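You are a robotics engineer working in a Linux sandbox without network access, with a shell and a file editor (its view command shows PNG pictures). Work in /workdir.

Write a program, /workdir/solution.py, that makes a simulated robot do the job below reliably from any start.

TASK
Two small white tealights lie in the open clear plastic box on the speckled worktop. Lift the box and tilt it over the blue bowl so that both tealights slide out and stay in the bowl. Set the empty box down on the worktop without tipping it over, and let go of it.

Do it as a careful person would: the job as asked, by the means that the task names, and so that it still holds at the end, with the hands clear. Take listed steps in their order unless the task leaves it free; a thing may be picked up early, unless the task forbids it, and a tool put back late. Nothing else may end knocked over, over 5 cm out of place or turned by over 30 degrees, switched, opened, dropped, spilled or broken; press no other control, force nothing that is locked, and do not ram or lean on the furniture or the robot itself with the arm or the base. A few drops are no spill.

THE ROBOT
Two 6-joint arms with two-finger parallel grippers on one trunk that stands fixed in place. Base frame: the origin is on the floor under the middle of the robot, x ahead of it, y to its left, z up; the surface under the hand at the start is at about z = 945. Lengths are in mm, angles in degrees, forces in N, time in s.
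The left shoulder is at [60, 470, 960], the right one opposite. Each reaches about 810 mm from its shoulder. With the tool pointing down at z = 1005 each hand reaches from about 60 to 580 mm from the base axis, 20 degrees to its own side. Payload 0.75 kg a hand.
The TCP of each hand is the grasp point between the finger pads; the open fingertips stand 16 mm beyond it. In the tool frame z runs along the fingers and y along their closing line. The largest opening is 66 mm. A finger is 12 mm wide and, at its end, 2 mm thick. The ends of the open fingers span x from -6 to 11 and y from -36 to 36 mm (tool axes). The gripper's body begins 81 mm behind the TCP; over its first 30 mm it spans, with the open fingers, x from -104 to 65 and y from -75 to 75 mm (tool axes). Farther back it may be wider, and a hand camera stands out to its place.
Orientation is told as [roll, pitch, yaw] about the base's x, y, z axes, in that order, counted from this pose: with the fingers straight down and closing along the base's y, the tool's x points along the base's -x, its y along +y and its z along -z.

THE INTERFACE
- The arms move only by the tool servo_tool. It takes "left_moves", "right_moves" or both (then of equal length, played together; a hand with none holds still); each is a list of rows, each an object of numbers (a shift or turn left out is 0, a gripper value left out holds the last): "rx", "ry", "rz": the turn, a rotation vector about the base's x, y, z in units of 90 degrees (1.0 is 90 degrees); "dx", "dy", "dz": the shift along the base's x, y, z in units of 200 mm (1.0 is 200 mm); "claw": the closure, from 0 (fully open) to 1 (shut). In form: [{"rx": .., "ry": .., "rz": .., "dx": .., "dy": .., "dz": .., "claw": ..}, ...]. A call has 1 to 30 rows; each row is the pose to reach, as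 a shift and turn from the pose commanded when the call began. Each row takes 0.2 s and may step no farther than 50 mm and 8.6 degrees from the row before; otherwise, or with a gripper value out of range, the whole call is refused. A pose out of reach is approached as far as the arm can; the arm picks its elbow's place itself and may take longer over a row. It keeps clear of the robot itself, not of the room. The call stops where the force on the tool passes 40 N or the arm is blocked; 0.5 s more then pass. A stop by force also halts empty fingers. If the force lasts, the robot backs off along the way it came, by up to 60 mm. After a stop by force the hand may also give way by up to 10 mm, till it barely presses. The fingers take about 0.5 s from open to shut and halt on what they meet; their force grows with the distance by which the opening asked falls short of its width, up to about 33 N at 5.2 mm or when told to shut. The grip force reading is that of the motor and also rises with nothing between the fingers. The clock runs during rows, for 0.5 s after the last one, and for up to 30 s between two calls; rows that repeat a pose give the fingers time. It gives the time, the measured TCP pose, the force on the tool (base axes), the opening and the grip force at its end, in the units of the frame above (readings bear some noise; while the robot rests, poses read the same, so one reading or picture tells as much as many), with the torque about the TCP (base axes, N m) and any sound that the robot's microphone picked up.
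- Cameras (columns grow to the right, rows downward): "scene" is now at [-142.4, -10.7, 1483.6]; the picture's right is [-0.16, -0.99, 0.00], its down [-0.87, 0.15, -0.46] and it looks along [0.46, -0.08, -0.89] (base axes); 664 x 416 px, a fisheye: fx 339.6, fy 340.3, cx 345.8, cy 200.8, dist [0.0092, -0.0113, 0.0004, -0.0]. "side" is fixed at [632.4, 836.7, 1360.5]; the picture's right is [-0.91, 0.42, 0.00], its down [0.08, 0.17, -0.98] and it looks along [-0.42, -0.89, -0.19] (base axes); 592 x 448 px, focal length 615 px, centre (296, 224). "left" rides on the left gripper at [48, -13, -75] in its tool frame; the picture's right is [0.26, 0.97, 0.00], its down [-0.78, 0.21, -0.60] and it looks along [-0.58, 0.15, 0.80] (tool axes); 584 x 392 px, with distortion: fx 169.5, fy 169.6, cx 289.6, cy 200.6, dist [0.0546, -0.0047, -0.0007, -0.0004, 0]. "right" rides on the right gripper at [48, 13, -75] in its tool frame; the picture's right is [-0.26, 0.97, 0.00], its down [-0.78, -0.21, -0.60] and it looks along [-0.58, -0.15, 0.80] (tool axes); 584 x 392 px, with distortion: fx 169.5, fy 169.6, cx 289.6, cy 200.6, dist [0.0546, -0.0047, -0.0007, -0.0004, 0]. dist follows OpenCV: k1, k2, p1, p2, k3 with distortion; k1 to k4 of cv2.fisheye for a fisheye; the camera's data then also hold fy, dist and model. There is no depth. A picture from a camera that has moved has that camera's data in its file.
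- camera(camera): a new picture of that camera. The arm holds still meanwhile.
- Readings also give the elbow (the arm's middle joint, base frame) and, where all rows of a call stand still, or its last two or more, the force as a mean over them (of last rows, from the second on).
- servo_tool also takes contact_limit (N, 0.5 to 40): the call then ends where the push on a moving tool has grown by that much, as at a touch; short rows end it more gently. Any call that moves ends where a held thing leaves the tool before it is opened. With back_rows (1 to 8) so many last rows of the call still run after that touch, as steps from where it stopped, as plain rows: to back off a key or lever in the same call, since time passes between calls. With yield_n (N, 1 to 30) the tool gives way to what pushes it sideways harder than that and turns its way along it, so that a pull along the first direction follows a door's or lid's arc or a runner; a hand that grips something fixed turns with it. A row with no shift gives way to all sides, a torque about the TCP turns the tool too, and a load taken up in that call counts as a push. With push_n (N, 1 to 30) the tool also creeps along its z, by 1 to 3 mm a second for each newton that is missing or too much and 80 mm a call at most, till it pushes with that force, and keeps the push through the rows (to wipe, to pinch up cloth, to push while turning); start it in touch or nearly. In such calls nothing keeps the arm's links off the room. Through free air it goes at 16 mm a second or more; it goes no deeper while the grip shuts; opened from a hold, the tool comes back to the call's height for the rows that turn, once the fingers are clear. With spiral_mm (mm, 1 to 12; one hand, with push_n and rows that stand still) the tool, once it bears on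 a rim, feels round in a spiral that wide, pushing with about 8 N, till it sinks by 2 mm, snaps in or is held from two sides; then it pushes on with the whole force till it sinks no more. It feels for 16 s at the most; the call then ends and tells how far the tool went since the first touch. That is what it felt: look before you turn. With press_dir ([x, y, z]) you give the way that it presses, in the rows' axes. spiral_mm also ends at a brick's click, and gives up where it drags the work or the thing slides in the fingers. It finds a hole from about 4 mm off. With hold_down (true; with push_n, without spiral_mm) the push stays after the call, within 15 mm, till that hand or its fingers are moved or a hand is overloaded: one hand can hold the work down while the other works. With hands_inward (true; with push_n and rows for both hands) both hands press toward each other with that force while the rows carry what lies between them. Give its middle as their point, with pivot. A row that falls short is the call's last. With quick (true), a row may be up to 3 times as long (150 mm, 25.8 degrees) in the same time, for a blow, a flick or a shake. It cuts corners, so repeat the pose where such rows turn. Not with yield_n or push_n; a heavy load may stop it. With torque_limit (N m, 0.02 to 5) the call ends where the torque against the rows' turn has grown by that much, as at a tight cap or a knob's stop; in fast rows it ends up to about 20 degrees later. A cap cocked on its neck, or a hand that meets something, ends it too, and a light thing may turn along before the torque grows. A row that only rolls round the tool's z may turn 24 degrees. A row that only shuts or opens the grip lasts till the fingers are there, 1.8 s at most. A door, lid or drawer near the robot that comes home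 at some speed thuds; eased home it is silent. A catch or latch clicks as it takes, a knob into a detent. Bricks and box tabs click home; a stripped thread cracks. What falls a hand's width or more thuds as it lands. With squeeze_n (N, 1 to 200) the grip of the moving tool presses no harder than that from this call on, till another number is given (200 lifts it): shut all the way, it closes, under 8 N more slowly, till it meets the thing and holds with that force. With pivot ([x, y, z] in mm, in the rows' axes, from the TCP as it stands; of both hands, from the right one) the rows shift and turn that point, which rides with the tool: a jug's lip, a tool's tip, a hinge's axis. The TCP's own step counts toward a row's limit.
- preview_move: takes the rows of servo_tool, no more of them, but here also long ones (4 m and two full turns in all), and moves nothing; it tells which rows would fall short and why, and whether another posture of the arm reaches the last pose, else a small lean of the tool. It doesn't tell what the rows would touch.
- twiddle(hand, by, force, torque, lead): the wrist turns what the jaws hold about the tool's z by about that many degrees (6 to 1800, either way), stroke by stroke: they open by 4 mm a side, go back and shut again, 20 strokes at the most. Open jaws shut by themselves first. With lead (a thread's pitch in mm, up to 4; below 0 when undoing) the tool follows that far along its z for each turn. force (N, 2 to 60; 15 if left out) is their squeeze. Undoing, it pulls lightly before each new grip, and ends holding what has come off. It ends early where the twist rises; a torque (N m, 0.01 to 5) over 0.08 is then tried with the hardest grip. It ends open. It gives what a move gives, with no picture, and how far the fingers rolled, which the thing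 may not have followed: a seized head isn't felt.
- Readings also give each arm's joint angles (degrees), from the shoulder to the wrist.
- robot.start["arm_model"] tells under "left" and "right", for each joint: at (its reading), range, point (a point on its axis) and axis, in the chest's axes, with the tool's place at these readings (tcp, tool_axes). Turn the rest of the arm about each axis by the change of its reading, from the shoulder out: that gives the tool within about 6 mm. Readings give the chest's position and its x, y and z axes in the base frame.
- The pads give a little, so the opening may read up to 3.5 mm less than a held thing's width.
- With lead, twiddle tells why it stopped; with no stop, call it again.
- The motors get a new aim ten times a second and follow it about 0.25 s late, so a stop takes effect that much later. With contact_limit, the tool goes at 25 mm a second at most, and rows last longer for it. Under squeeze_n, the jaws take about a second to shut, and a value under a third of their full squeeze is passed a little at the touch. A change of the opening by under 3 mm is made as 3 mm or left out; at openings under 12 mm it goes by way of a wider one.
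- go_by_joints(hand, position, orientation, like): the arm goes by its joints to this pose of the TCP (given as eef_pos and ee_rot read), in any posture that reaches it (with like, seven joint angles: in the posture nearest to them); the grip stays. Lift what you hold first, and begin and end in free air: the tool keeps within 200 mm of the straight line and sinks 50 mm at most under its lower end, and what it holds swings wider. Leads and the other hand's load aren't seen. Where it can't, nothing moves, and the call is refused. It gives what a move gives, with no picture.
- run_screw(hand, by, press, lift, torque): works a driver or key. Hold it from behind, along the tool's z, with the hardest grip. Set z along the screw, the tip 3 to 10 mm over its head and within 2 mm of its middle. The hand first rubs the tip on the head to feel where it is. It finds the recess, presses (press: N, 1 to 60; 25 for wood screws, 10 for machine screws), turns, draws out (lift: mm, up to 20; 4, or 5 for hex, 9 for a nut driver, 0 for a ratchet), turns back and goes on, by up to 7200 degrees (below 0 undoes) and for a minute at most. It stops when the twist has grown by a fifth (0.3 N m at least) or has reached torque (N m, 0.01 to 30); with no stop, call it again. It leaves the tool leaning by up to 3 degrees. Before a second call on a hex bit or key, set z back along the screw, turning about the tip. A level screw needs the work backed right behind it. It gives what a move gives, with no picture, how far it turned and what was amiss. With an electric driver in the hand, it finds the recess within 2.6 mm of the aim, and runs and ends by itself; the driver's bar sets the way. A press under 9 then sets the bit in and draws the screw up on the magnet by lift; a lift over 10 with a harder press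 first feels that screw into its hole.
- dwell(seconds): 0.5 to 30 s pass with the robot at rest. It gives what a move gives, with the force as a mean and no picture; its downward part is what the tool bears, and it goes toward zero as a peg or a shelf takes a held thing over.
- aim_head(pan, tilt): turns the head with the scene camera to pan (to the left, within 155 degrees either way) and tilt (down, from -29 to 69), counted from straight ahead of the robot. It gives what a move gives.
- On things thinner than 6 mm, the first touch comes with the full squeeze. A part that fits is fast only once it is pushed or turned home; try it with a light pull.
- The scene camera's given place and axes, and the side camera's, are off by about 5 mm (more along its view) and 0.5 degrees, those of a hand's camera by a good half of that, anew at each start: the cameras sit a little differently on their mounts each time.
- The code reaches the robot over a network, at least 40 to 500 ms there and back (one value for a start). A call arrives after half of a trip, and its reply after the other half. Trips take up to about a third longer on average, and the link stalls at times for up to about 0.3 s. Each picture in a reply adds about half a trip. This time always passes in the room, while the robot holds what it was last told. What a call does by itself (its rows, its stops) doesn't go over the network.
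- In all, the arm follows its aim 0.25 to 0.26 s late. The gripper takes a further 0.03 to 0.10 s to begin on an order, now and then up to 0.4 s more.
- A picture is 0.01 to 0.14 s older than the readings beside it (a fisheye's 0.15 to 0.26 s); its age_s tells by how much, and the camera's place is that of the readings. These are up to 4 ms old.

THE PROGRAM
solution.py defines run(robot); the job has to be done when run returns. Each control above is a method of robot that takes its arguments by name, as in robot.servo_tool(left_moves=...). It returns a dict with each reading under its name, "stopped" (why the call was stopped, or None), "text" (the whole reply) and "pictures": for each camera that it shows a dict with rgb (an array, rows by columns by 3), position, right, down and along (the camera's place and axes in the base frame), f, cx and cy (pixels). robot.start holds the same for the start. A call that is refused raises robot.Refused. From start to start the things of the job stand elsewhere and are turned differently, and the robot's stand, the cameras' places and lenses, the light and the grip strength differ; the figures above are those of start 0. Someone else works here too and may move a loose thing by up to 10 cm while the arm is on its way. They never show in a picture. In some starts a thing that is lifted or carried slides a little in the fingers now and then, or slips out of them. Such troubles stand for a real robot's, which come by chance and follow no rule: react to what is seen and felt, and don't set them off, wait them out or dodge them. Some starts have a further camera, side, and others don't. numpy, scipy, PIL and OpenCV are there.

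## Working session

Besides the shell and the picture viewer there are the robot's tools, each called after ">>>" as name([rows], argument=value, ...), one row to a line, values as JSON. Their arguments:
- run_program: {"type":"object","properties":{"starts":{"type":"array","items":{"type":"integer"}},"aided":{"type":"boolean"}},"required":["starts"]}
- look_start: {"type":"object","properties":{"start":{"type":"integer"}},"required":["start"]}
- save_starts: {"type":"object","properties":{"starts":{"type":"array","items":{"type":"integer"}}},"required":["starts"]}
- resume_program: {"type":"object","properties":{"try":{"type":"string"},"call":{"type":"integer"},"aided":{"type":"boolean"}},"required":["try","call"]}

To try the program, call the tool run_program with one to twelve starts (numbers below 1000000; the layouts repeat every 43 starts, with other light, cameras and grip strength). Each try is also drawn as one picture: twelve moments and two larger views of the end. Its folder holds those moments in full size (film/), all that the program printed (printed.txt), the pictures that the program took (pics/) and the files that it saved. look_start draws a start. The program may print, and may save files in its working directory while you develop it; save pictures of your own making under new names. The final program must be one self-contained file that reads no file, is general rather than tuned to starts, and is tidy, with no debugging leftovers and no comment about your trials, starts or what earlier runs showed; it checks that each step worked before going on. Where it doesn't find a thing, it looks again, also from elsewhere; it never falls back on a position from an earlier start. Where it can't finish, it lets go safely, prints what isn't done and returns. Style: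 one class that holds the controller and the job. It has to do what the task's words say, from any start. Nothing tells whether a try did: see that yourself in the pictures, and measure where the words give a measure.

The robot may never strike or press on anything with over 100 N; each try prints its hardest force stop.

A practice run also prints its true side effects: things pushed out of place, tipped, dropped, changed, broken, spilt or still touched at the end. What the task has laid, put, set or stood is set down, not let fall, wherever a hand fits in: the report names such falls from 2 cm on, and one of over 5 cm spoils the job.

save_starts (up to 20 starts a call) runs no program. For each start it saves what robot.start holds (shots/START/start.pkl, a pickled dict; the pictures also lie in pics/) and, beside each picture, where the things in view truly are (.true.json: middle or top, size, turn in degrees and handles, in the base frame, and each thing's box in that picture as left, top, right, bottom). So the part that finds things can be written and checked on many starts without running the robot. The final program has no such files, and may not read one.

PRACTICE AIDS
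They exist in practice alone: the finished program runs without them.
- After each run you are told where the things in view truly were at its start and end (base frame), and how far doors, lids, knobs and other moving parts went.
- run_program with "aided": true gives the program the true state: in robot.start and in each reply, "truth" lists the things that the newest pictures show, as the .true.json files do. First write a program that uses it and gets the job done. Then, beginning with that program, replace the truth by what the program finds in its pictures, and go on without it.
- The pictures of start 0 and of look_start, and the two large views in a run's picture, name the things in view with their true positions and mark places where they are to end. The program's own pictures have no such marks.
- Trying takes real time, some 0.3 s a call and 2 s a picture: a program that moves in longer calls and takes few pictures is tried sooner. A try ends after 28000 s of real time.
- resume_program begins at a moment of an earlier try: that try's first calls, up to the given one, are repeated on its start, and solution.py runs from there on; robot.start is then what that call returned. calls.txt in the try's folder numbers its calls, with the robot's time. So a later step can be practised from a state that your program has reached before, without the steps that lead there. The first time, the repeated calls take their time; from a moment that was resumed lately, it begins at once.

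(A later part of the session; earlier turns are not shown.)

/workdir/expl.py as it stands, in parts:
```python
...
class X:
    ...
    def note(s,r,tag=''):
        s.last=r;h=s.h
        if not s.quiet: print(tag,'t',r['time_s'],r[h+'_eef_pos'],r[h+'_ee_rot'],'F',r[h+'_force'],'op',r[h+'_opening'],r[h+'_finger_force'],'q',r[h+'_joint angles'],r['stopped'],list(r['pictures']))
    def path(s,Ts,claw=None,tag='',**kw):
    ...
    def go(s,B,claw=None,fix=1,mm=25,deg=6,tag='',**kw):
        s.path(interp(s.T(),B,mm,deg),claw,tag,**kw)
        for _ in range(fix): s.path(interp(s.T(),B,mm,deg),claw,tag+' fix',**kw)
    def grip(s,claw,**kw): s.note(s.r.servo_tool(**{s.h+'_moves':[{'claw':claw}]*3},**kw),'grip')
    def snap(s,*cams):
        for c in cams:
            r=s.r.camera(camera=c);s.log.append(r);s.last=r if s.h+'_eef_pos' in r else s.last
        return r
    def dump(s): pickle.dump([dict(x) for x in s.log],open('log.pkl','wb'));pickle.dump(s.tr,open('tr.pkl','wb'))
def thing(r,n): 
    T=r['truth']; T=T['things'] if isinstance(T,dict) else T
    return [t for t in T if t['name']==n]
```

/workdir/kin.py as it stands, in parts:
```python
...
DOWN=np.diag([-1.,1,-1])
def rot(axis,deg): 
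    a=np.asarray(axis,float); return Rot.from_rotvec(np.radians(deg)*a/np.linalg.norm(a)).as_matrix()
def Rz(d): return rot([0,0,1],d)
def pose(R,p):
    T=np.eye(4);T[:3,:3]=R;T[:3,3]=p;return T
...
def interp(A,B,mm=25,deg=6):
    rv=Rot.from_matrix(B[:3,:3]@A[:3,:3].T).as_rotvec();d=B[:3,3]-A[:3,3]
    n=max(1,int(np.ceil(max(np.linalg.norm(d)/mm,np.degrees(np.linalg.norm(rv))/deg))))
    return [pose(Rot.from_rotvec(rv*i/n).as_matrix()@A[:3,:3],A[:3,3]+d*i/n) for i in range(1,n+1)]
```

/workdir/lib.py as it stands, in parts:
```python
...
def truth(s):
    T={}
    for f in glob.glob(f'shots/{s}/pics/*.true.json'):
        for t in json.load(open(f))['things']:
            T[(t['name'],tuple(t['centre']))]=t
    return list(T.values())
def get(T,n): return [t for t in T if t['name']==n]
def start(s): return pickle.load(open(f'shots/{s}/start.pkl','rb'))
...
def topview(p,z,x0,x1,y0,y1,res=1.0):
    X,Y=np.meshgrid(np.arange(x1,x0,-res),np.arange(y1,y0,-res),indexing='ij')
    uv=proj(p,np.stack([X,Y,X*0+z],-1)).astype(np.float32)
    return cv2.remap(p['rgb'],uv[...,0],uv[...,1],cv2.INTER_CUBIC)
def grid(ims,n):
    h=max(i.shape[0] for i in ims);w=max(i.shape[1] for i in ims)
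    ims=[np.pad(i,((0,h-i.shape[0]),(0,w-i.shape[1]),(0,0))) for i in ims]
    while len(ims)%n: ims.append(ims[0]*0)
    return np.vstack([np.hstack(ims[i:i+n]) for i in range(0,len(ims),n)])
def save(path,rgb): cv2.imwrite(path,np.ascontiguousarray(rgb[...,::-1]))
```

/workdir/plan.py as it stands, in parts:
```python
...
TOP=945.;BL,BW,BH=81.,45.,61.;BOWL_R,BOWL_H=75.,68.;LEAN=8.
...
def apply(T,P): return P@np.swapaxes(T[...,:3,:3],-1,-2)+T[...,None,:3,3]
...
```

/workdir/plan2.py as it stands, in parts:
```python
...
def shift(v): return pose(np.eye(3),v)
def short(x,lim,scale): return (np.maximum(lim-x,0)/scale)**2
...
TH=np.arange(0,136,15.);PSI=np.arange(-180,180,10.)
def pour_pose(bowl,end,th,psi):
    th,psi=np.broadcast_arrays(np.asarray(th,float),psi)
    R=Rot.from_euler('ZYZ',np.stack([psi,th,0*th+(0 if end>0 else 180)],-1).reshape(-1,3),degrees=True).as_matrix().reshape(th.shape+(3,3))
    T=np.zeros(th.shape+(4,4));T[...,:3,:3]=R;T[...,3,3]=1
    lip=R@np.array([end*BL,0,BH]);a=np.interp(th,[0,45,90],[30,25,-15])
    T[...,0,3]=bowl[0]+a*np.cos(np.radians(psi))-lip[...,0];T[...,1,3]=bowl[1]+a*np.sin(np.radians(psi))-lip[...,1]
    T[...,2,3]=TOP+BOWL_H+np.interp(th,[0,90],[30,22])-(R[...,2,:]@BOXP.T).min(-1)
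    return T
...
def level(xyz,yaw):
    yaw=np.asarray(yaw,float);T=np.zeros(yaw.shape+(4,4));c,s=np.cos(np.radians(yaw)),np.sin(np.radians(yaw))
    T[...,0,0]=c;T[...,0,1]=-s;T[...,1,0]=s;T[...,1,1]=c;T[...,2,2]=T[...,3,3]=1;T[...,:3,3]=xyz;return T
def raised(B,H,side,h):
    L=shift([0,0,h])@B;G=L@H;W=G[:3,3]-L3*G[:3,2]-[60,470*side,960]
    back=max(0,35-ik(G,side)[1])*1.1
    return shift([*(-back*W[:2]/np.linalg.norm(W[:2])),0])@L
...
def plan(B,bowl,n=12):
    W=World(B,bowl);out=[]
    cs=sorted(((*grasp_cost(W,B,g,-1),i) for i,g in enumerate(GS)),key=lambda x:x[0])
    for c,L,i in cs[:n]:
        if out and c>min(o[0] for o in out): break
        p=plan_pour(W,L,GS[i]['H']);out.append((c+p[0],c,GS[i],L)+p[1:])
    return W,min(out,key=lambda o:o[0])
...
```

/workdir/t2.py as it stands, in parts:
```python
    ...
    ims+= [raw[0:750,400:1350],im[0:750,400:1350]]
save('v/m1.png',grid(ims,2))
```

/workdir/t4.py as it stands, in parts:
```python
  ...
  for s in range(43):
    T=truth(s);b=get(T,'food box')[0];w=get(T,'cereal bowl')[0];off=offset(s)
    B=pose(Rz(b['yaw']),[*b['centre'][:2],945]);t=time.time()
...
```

```bash
cd /workdir
cat > t6.py <<'E'
from lib import *
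import sys
ims=[]
for s in map(int,sys.argv[1:]):
    p=start(s)['pictures']['scene'];b=get(truth(s),'food box')[0];x,y=b['centre'][:2]
    im=topview(p,1006,x-170,x+130,y-150,y+150,1.0)
    f=cv2.GaussianBlur(im.astype(np.float32),(0,0),1.5)+8
    L=np.log(f[...,2]);c=np.log(f[...,2]/f[...,0])
    g=lambda a,lo,hi:np.repeat(np.clip((a-lo)/(hi-lo)*255,0,255).astype(np.uint8)[...,None],3,2)
    ims+=[im,g(L,3.2,5.6),g(c,np.percentile(c,3),np.percentile(c,97))]
save('v/m1.png',grid(ims,6))
E
python3 t6.py 2 3 6 13 24 27 31 38 39 23
```

```text
(no output)
```

View /workdir/v/m1.png

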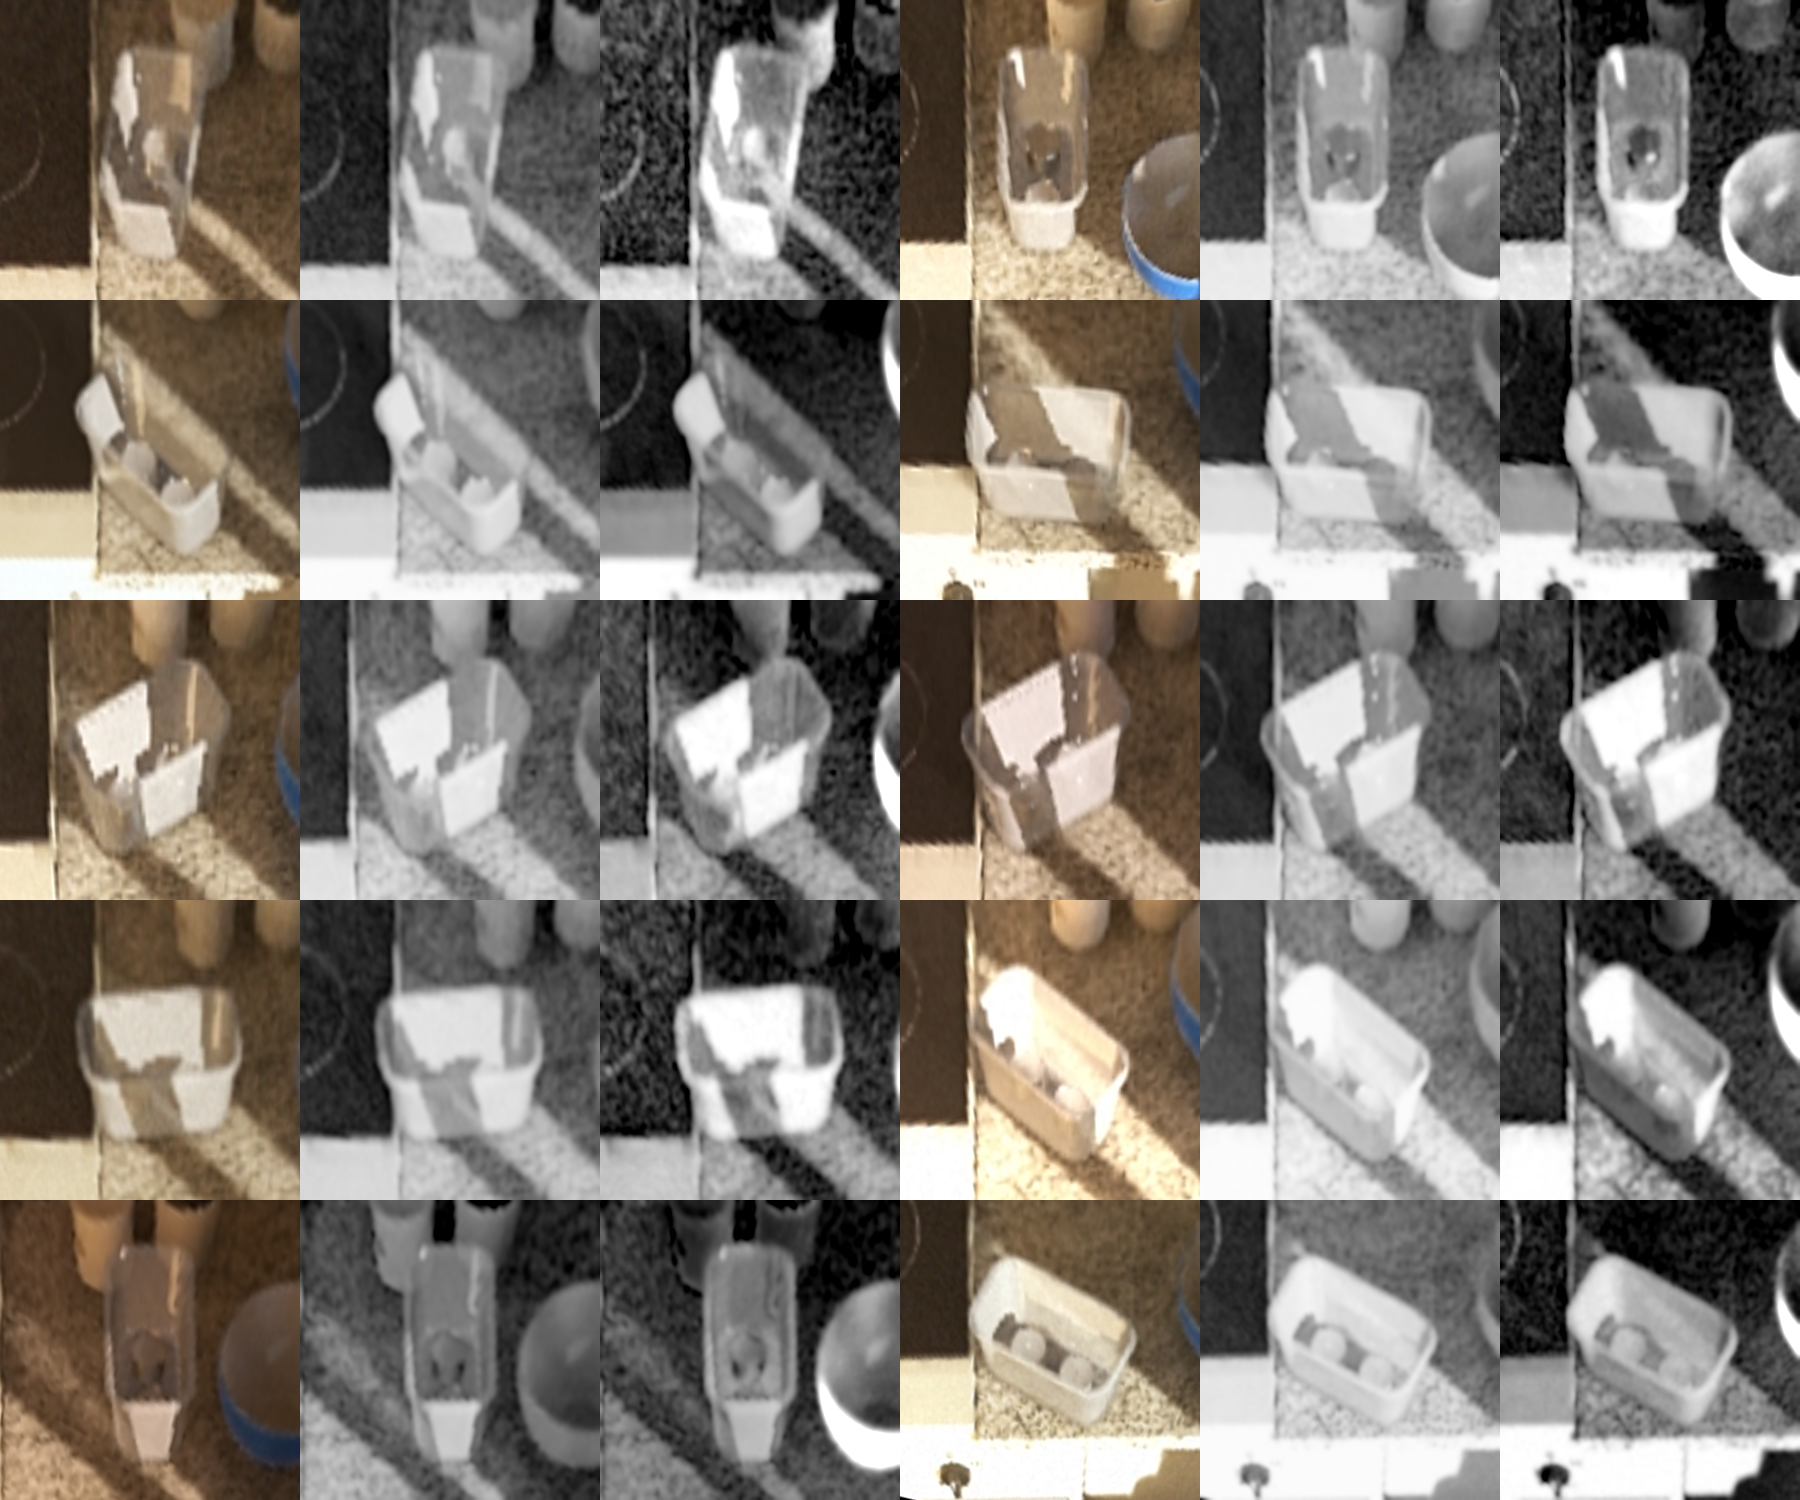

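```bash
cd /workdir; cat > vis.py <<'E'
import numpy as np, cv2
from lib import proj as project, camR
from plan2 import apply, level, TOP, BH, BL, BW, shift, BOWL_R, BOWL_H
def loop(a,b,r,z,n=56):
    """evenly spaced points on a rounded rectangle with outward normals"""
    t=np.linspace(0,2*np.pi,400,endpoint=False)+1e-3
    N=np.c_[np.cos(t),np.sin(t)];P=np.sign(N)*[a-r,b-r]+r*N
    P=np.vstack([P,P[:1]]);s=np.r_[0,np.cumsum(np.linalg.norm(np.diff(P,axis=0),axis=1))]
    u=(np.arange(n)+.5)*s[-1]/n;ang=np.interp(u,s,np.r_[t,t[0]+2*np.pi])
    return np.c_[np.interp(u,s,P[:,0]),np.interp(u,s,P[:,1]),np.full(n,z)],np.c_[np.cos(ang),np.sin(ang),np.zeros(n)]
class View:
    def __init__(s,pic,sigma):
        s.pic=pic;s.eye=np.array(pic['position'],float)
        f=cv2.GaussianBlur(pic['rgb'].astype(np.float32),(0,0),sigma)+8
        b=np.log(f[...,2]);c=b-np.log(f[...,0]);s.cool=c;s.b=b
        def grad(a,eps):
            g=np.dstack([cv2.Sobel(a,cv2.CV_32F,1,0),cv2.Sobel(a,cv2.CV_32F,0,1)])/8*sigma
            return g/np.sqrt((g**2).sum(-1,keepdims=True)+eps**2)
        s.G=np.dstack([grad(c,EPS[0]),grad(b,EPS[1])]).astype(np.float32)
    def at(s,img,uv):
        m=uv.reshape(-1,uv.shape[-2],2).astype(np.float32)
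        o=np.concatenate([cv2.remap(img,m[i:i+30000],None,cv2.INTER_LINEAR) for i in range(0,len(m),30000)])
        return o.reshape(uv.shape[:-1]+img.shape[2:])
    def edges(s,T,P,N):
        """per point: step across the loop (inside minus outside) in cool, blue; facing; length"""
        W=apply(T,P);Nw=N@np.swapaxes(T[...,:3,:3],-1,-2)
        uv=project(s.pic,W);t=np.roll(uv,-1,-2)-np.roll(uv,1,-2);L=np.linalg.norm(t,axis=-1)+1e-6
        n=np.stack([-t[...,1],t[...,0]],-1)/L[...,None]
        v=s.eye-W;v/=np.linalg.norm(v,axis=-1,keepdims=True)
        up=(v*T[...,None,:3,2]).sum(-1);n*=-np.sign(up)[...,None]
        g=s.at(s.G,uv);out=[]
        for k in(0,2):
            d=(g[...,k:k+2]*n).sum(-1);m=np.hypot(g[...,k],g[...,k+1])+1e-6
            out.append(d*(d/m)**2)
        return out[0],out[1],(v*Nw).sum(-1),up,L
EPS=[.012,.03]
DIM=dict(a=81,b=45,r=20,z=60,a0=69,b0=34,r0=15,z0=2)
def box_feats(V,T,D=DIM,n=56):
    c,b,f,up,L=V.edges(T,*loop(D['a'],D['b'],D['r'],D['z'],n))
    front=1/(1+np.exp(-np.clip((f-.17*up)*np.sign(up)/.04,-30,30)))
    w1=L*(1-front);w3=L*front
    c2,b2,f2,up2,L2=V.edges(T,*loop(D['a0'],D['b0'],D['r0'],D['z0'],n))
    w2=L2/(1+np.exp(-np.clip((f2-.17*up2)*np.sign(up2)/.04,-30,30)))
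    m=lambda a,w:(a*w).sum(-1)/L.sum(-1)
    return np.stack([m(c,w1),m(b,w1),m(abs(b),w1),m(c2,w2),m(b2,w2),m(abs(b2),w2),m(c,w3),m(b,w3),m(abs(b),w3)],-1)
WT=np.array([1,.5,.5,1,.3,.5,0,0,.3])
def box_score(V,T,D=DIM,n=56): return box_feats(V,T,D,n)@WT
def climb(f,x,steps,rounds=4):
    x=np.array(x,float);steps=np.array(steps,float);k=len(x)
    O=np.stack(np.meshgrid(*[[0,-1,1]]*k,indexing='ij'),-1).reshape(-1,k)
    for _ in range(rounds):
        for _ in range(8):
            v=f(x+O*steps);i=v.argmax();x=x+O[i]*steps
            if i==0: break
        steps=steps/2
    return x,v[i]
def stand(X): return level(np.c_[X[:,:2],np.full(len(X),TOP)],X[:,2])
def find_box(pic,xr=(300,700),yr=(-330,260),top=12):
    V=View(pic,2.2);F=View(pic,.9)
    X=np.stack(np.meshgrid(np.arange(*xr,10.),np.arange(*yr,10.),np.arange(0,180,12.),indexing='ij'),-1).reshape(-1,3)
    sc=np.concatenate([box_score(V,stand(X[i:i+4000]),n=24) for i in range(0,len(X),4000)])
    res=[]
    for _ in range(top):
        i=sc.argmax();x=X[i]
        sc[(np.abs(X[:,:2]-x[:2]).max(1)<15)&(np.abs((X[:,2]-x[2]+90)%180-90)<20)]=-9
        res.append(climb(lambda Y:box_score(F,stand(Y)),x,(3,3,4),3))
    return sorted(res,key=lambda r:-r[1])
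E
cat > t7.py <<'E'
from lib import *
from vis import *
import time,sys
R={}
for s in range(60):
    p=start(s)['pictures']['scene'];b=get(truth(s),'food box')[0];t=time.time()
    res=find_box(p);x,v=res[0];e=x-[*b['centre'][:2],b['yaw']];e[2]=(e[2]+90)%180-90
    far=[r[1] for r in res if np.abs(r[0]-x)[:2].max()>8 or abs((r[0][2]-x[2]+90)%180-90)>8]
    R[s]=x
    print(s,np.round(e).astype(int),f'{v:.2f} {max(far+[0]):.2f}',end=' | ')
print(time.time()-t);pickle.dump(R,open('fits.pkl','wb'))
E
python3 t7.py
```

```text
0 [2 0 1] 1.69 1.17 | 1 [-6 11  0] 1.54 1.08 | 2 [ 4 -3  0] 1.49 1.17 | 3 [6 8 0] 1.63 1.01 | 4 [ 3 -5  1] 1.69 1.08 | 5 [13 -4 -3] 1.64 1.19 | 6 [ 3 -4  0] 1.45 1.22 | 7 [ 4 -8  0] 1.63 1.14 | 8 [ 0 -2 -1] 1.51 1.14 | 9 [-10   9   2] 1.54 1.23 | 10 [ 6 -3 -1] 1.45 1.07 | 11 [12  0  0] 1.74 0.98 | 12 [4 3 0] 1.67 1.03 | 13 [ 4  0 -1] 1.54 1.13 | 14 [10  9  2] 1.33 1.01 | 15 [ 1  8 -1] 1.57 1.09 | 16 [-2  2  1] 1.70 1.00 | 17 [17  2  1] 1.64 1.07 | 18 [ 12 -13   0] 1.60 0.84 | 19 [0 0 1] 1.62 1.03 | 20 [13 -7 -1] 1.65 0.99 | 21 [16 -8  0] 1.47 1.20 | 22 [-4 13  1] 1.61 0.94 | 23 [ 7 -4  1] 1.64 1.08 | 24 [ 7  0 -4] 1.49 1.12 | 25 [6 9 1] 1.65 1.02 | 26 [2 2 0] 1.68 1.17 | 27 [12  7  0] 1.54 1.07 | 28 [10  0  2] 1.58 1.15 | 29 [12  6 -2] 1.55 0.96 | 30 [10  4  1] 1.67 0.97 | 31 [-3 -9 -1] 1.69 1.29 | 32 [ 4  5 -2] 1.53 1.24 | 33 [15 -4  0] 1.61 0.94 | 34 [6 7 1] 1.59 1.14 | 35 [-7  4  0] 1.70 0.94 | 36 [ 4 11 -1] 1.67 1.15 | 37 [12  0  1] 1.70 1.10 | 38 [-10   0  -1] 1.62 1.01 | 39 [ 6  1 -1] 1.58 1.23 | 40 [ 8 -6  0] 1.62 1.00 | 41 [ 6 -2  0] 1.62 0.96 | 42 [8 5 3] 1.49 0.94 | 43 [ 3 -4  1] 1.70 1.08 | 44 [-13   2   0] 1.33 1.03 | 45 [-4  1  1] 1.52 1.00 | 46 [6 3 0] 1.68 0.93 | 47 [18  2  2] 1.73 0.96 | 48 [15 -1 -2] 1.67 1.19 | 49 [ 3  0 -1] 1.42 1.21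 | 50 [3 6 0] 1.68 1.16 | 51 [20 -5 -1] 1.50 1.11 | 52 [-19  -2   0] 1.55 1.17 | 53 [19  5  1] 1.51 1.21 | 54 [  7 -10   0] 1.76 1.30 | 55 [10  2  0] 1.67 0.92 | 56 [ 4 -4  0] 1.50 1.20 | 57 [15 -5  0] 1.35 1.00 | 58 [10  4  0] 1.64 1.10 | 59 [ 4 -1  1] 1.66 0.99 | 0.5864381790161133
```

```bash
cd /workdir
cat >> plan2.py <<'E'
CAM={-1:(np.array([48,13,-75.]),np.array([-.58,-.15,.80]),np.array([-.78,-.21,-.60])),1:(np.array([48,-13,-75.]),np.array([-.58,.15,.80]),np.array([-.78,.21,-.60]))}
def look_pose(B,R,side,dist=205):
    d=R@np.array([-.10,0,.995]);c=B[:3,3]+[0,0,40]
    return pose(R,c-dist*d-R@CAM[side][0])
def radial(B,side,t=40):
    v=B[:2,3]-[60,470*side];return Rz(np.degrees(np.arctan2(v[1],v[0])))@rot([0,1,0],-t)@DOWN
E
cat > solution.py <<'E'
import sys; sys.path.insert(0,'/workdir')
from expl import *
from plan2 import *
def run(robot):
    x=X(robot);x.quiet=True
    robot.aim_head(pan=-8,tilt=42)
    r=x.snap('scene')
    def look(r):
        b=thing(r,'food box')[0];w=thing(r,'cereal bowl')[0]
        return pose(Rz(b['yaw']),[*b['centre'][:2],945]),w['centre']
    def rep(tag,cams):
        for c in cams:
            r=x.snap(c);x.log[-1].update(T=x.T(),H=H,tag=tag,op=x.last['right_opening'],q=x.last['right_joint angles'])
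        return r
    B,bowl=look(r)
    x.go(pose(DOWN,[280,-350,1180]),fix=0)
    for it in range(3):
        W,(c,cg,g,L,end,psi,C)=plan(B,bowl);H=g['H']
        x.go(look_pose(B,radial(B,-1),-1),claw=0)
        r=rep('radial',('right','scene'));B2,bowl2=look(r)
        if np.abs(B2-B).max()<3 and np.abs(np.array(bowl)-bowl2).max()<3: break
        print('MOVED',B[:2,3],B2[:2,3],bowl,bowl2);B,bowl=B2,bowl2
    x.go(look_pose(B,(B@H)[:3,:3],-1));rep('aligned',('right','scene'))
    x.go(raised(B,H,-1,70)@H);rep('pre',('right',))
    x.go(shift([0,0,40])@B@H,claw=.2);x.go(B@H,fix=2);rep('at',('scene',))
    x.grip(1);rep('shut',('right','scene'))
    x.go(shift([0,0,25])@B@H);x.go(L@H);rep('up',('right','scene'))
    for T in C[1:]: x.go(T@H,fix=0)
    rep('over',('right','scene'))
    Ts=pour_pose(W.bowl,end,TH,psi)
    for th,T in zip(TH,Ts):
        x.go(T@H,fix=0,deg=4)
        if th in(60,135): rep(f'th{th}',('right','scene'))
    for T in Ts[::-1][1:]: x.go(T@H,fix=0)
    for T in C[::-1]: x.go(T@H,fix=0)
    rep('back',('right','scene'))
    x.go(shift([0,0,25])@B@H);x.go(B@H,fix=2)
    x.grip(0.25);x.go(shift([0,0,40])@B@H,fix=0);x.go(look_pose(B,radial(B,-1),-1),claw=0);rep('end',('right','scene'))
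    x.dump()
E
```

```text
(no output)
```

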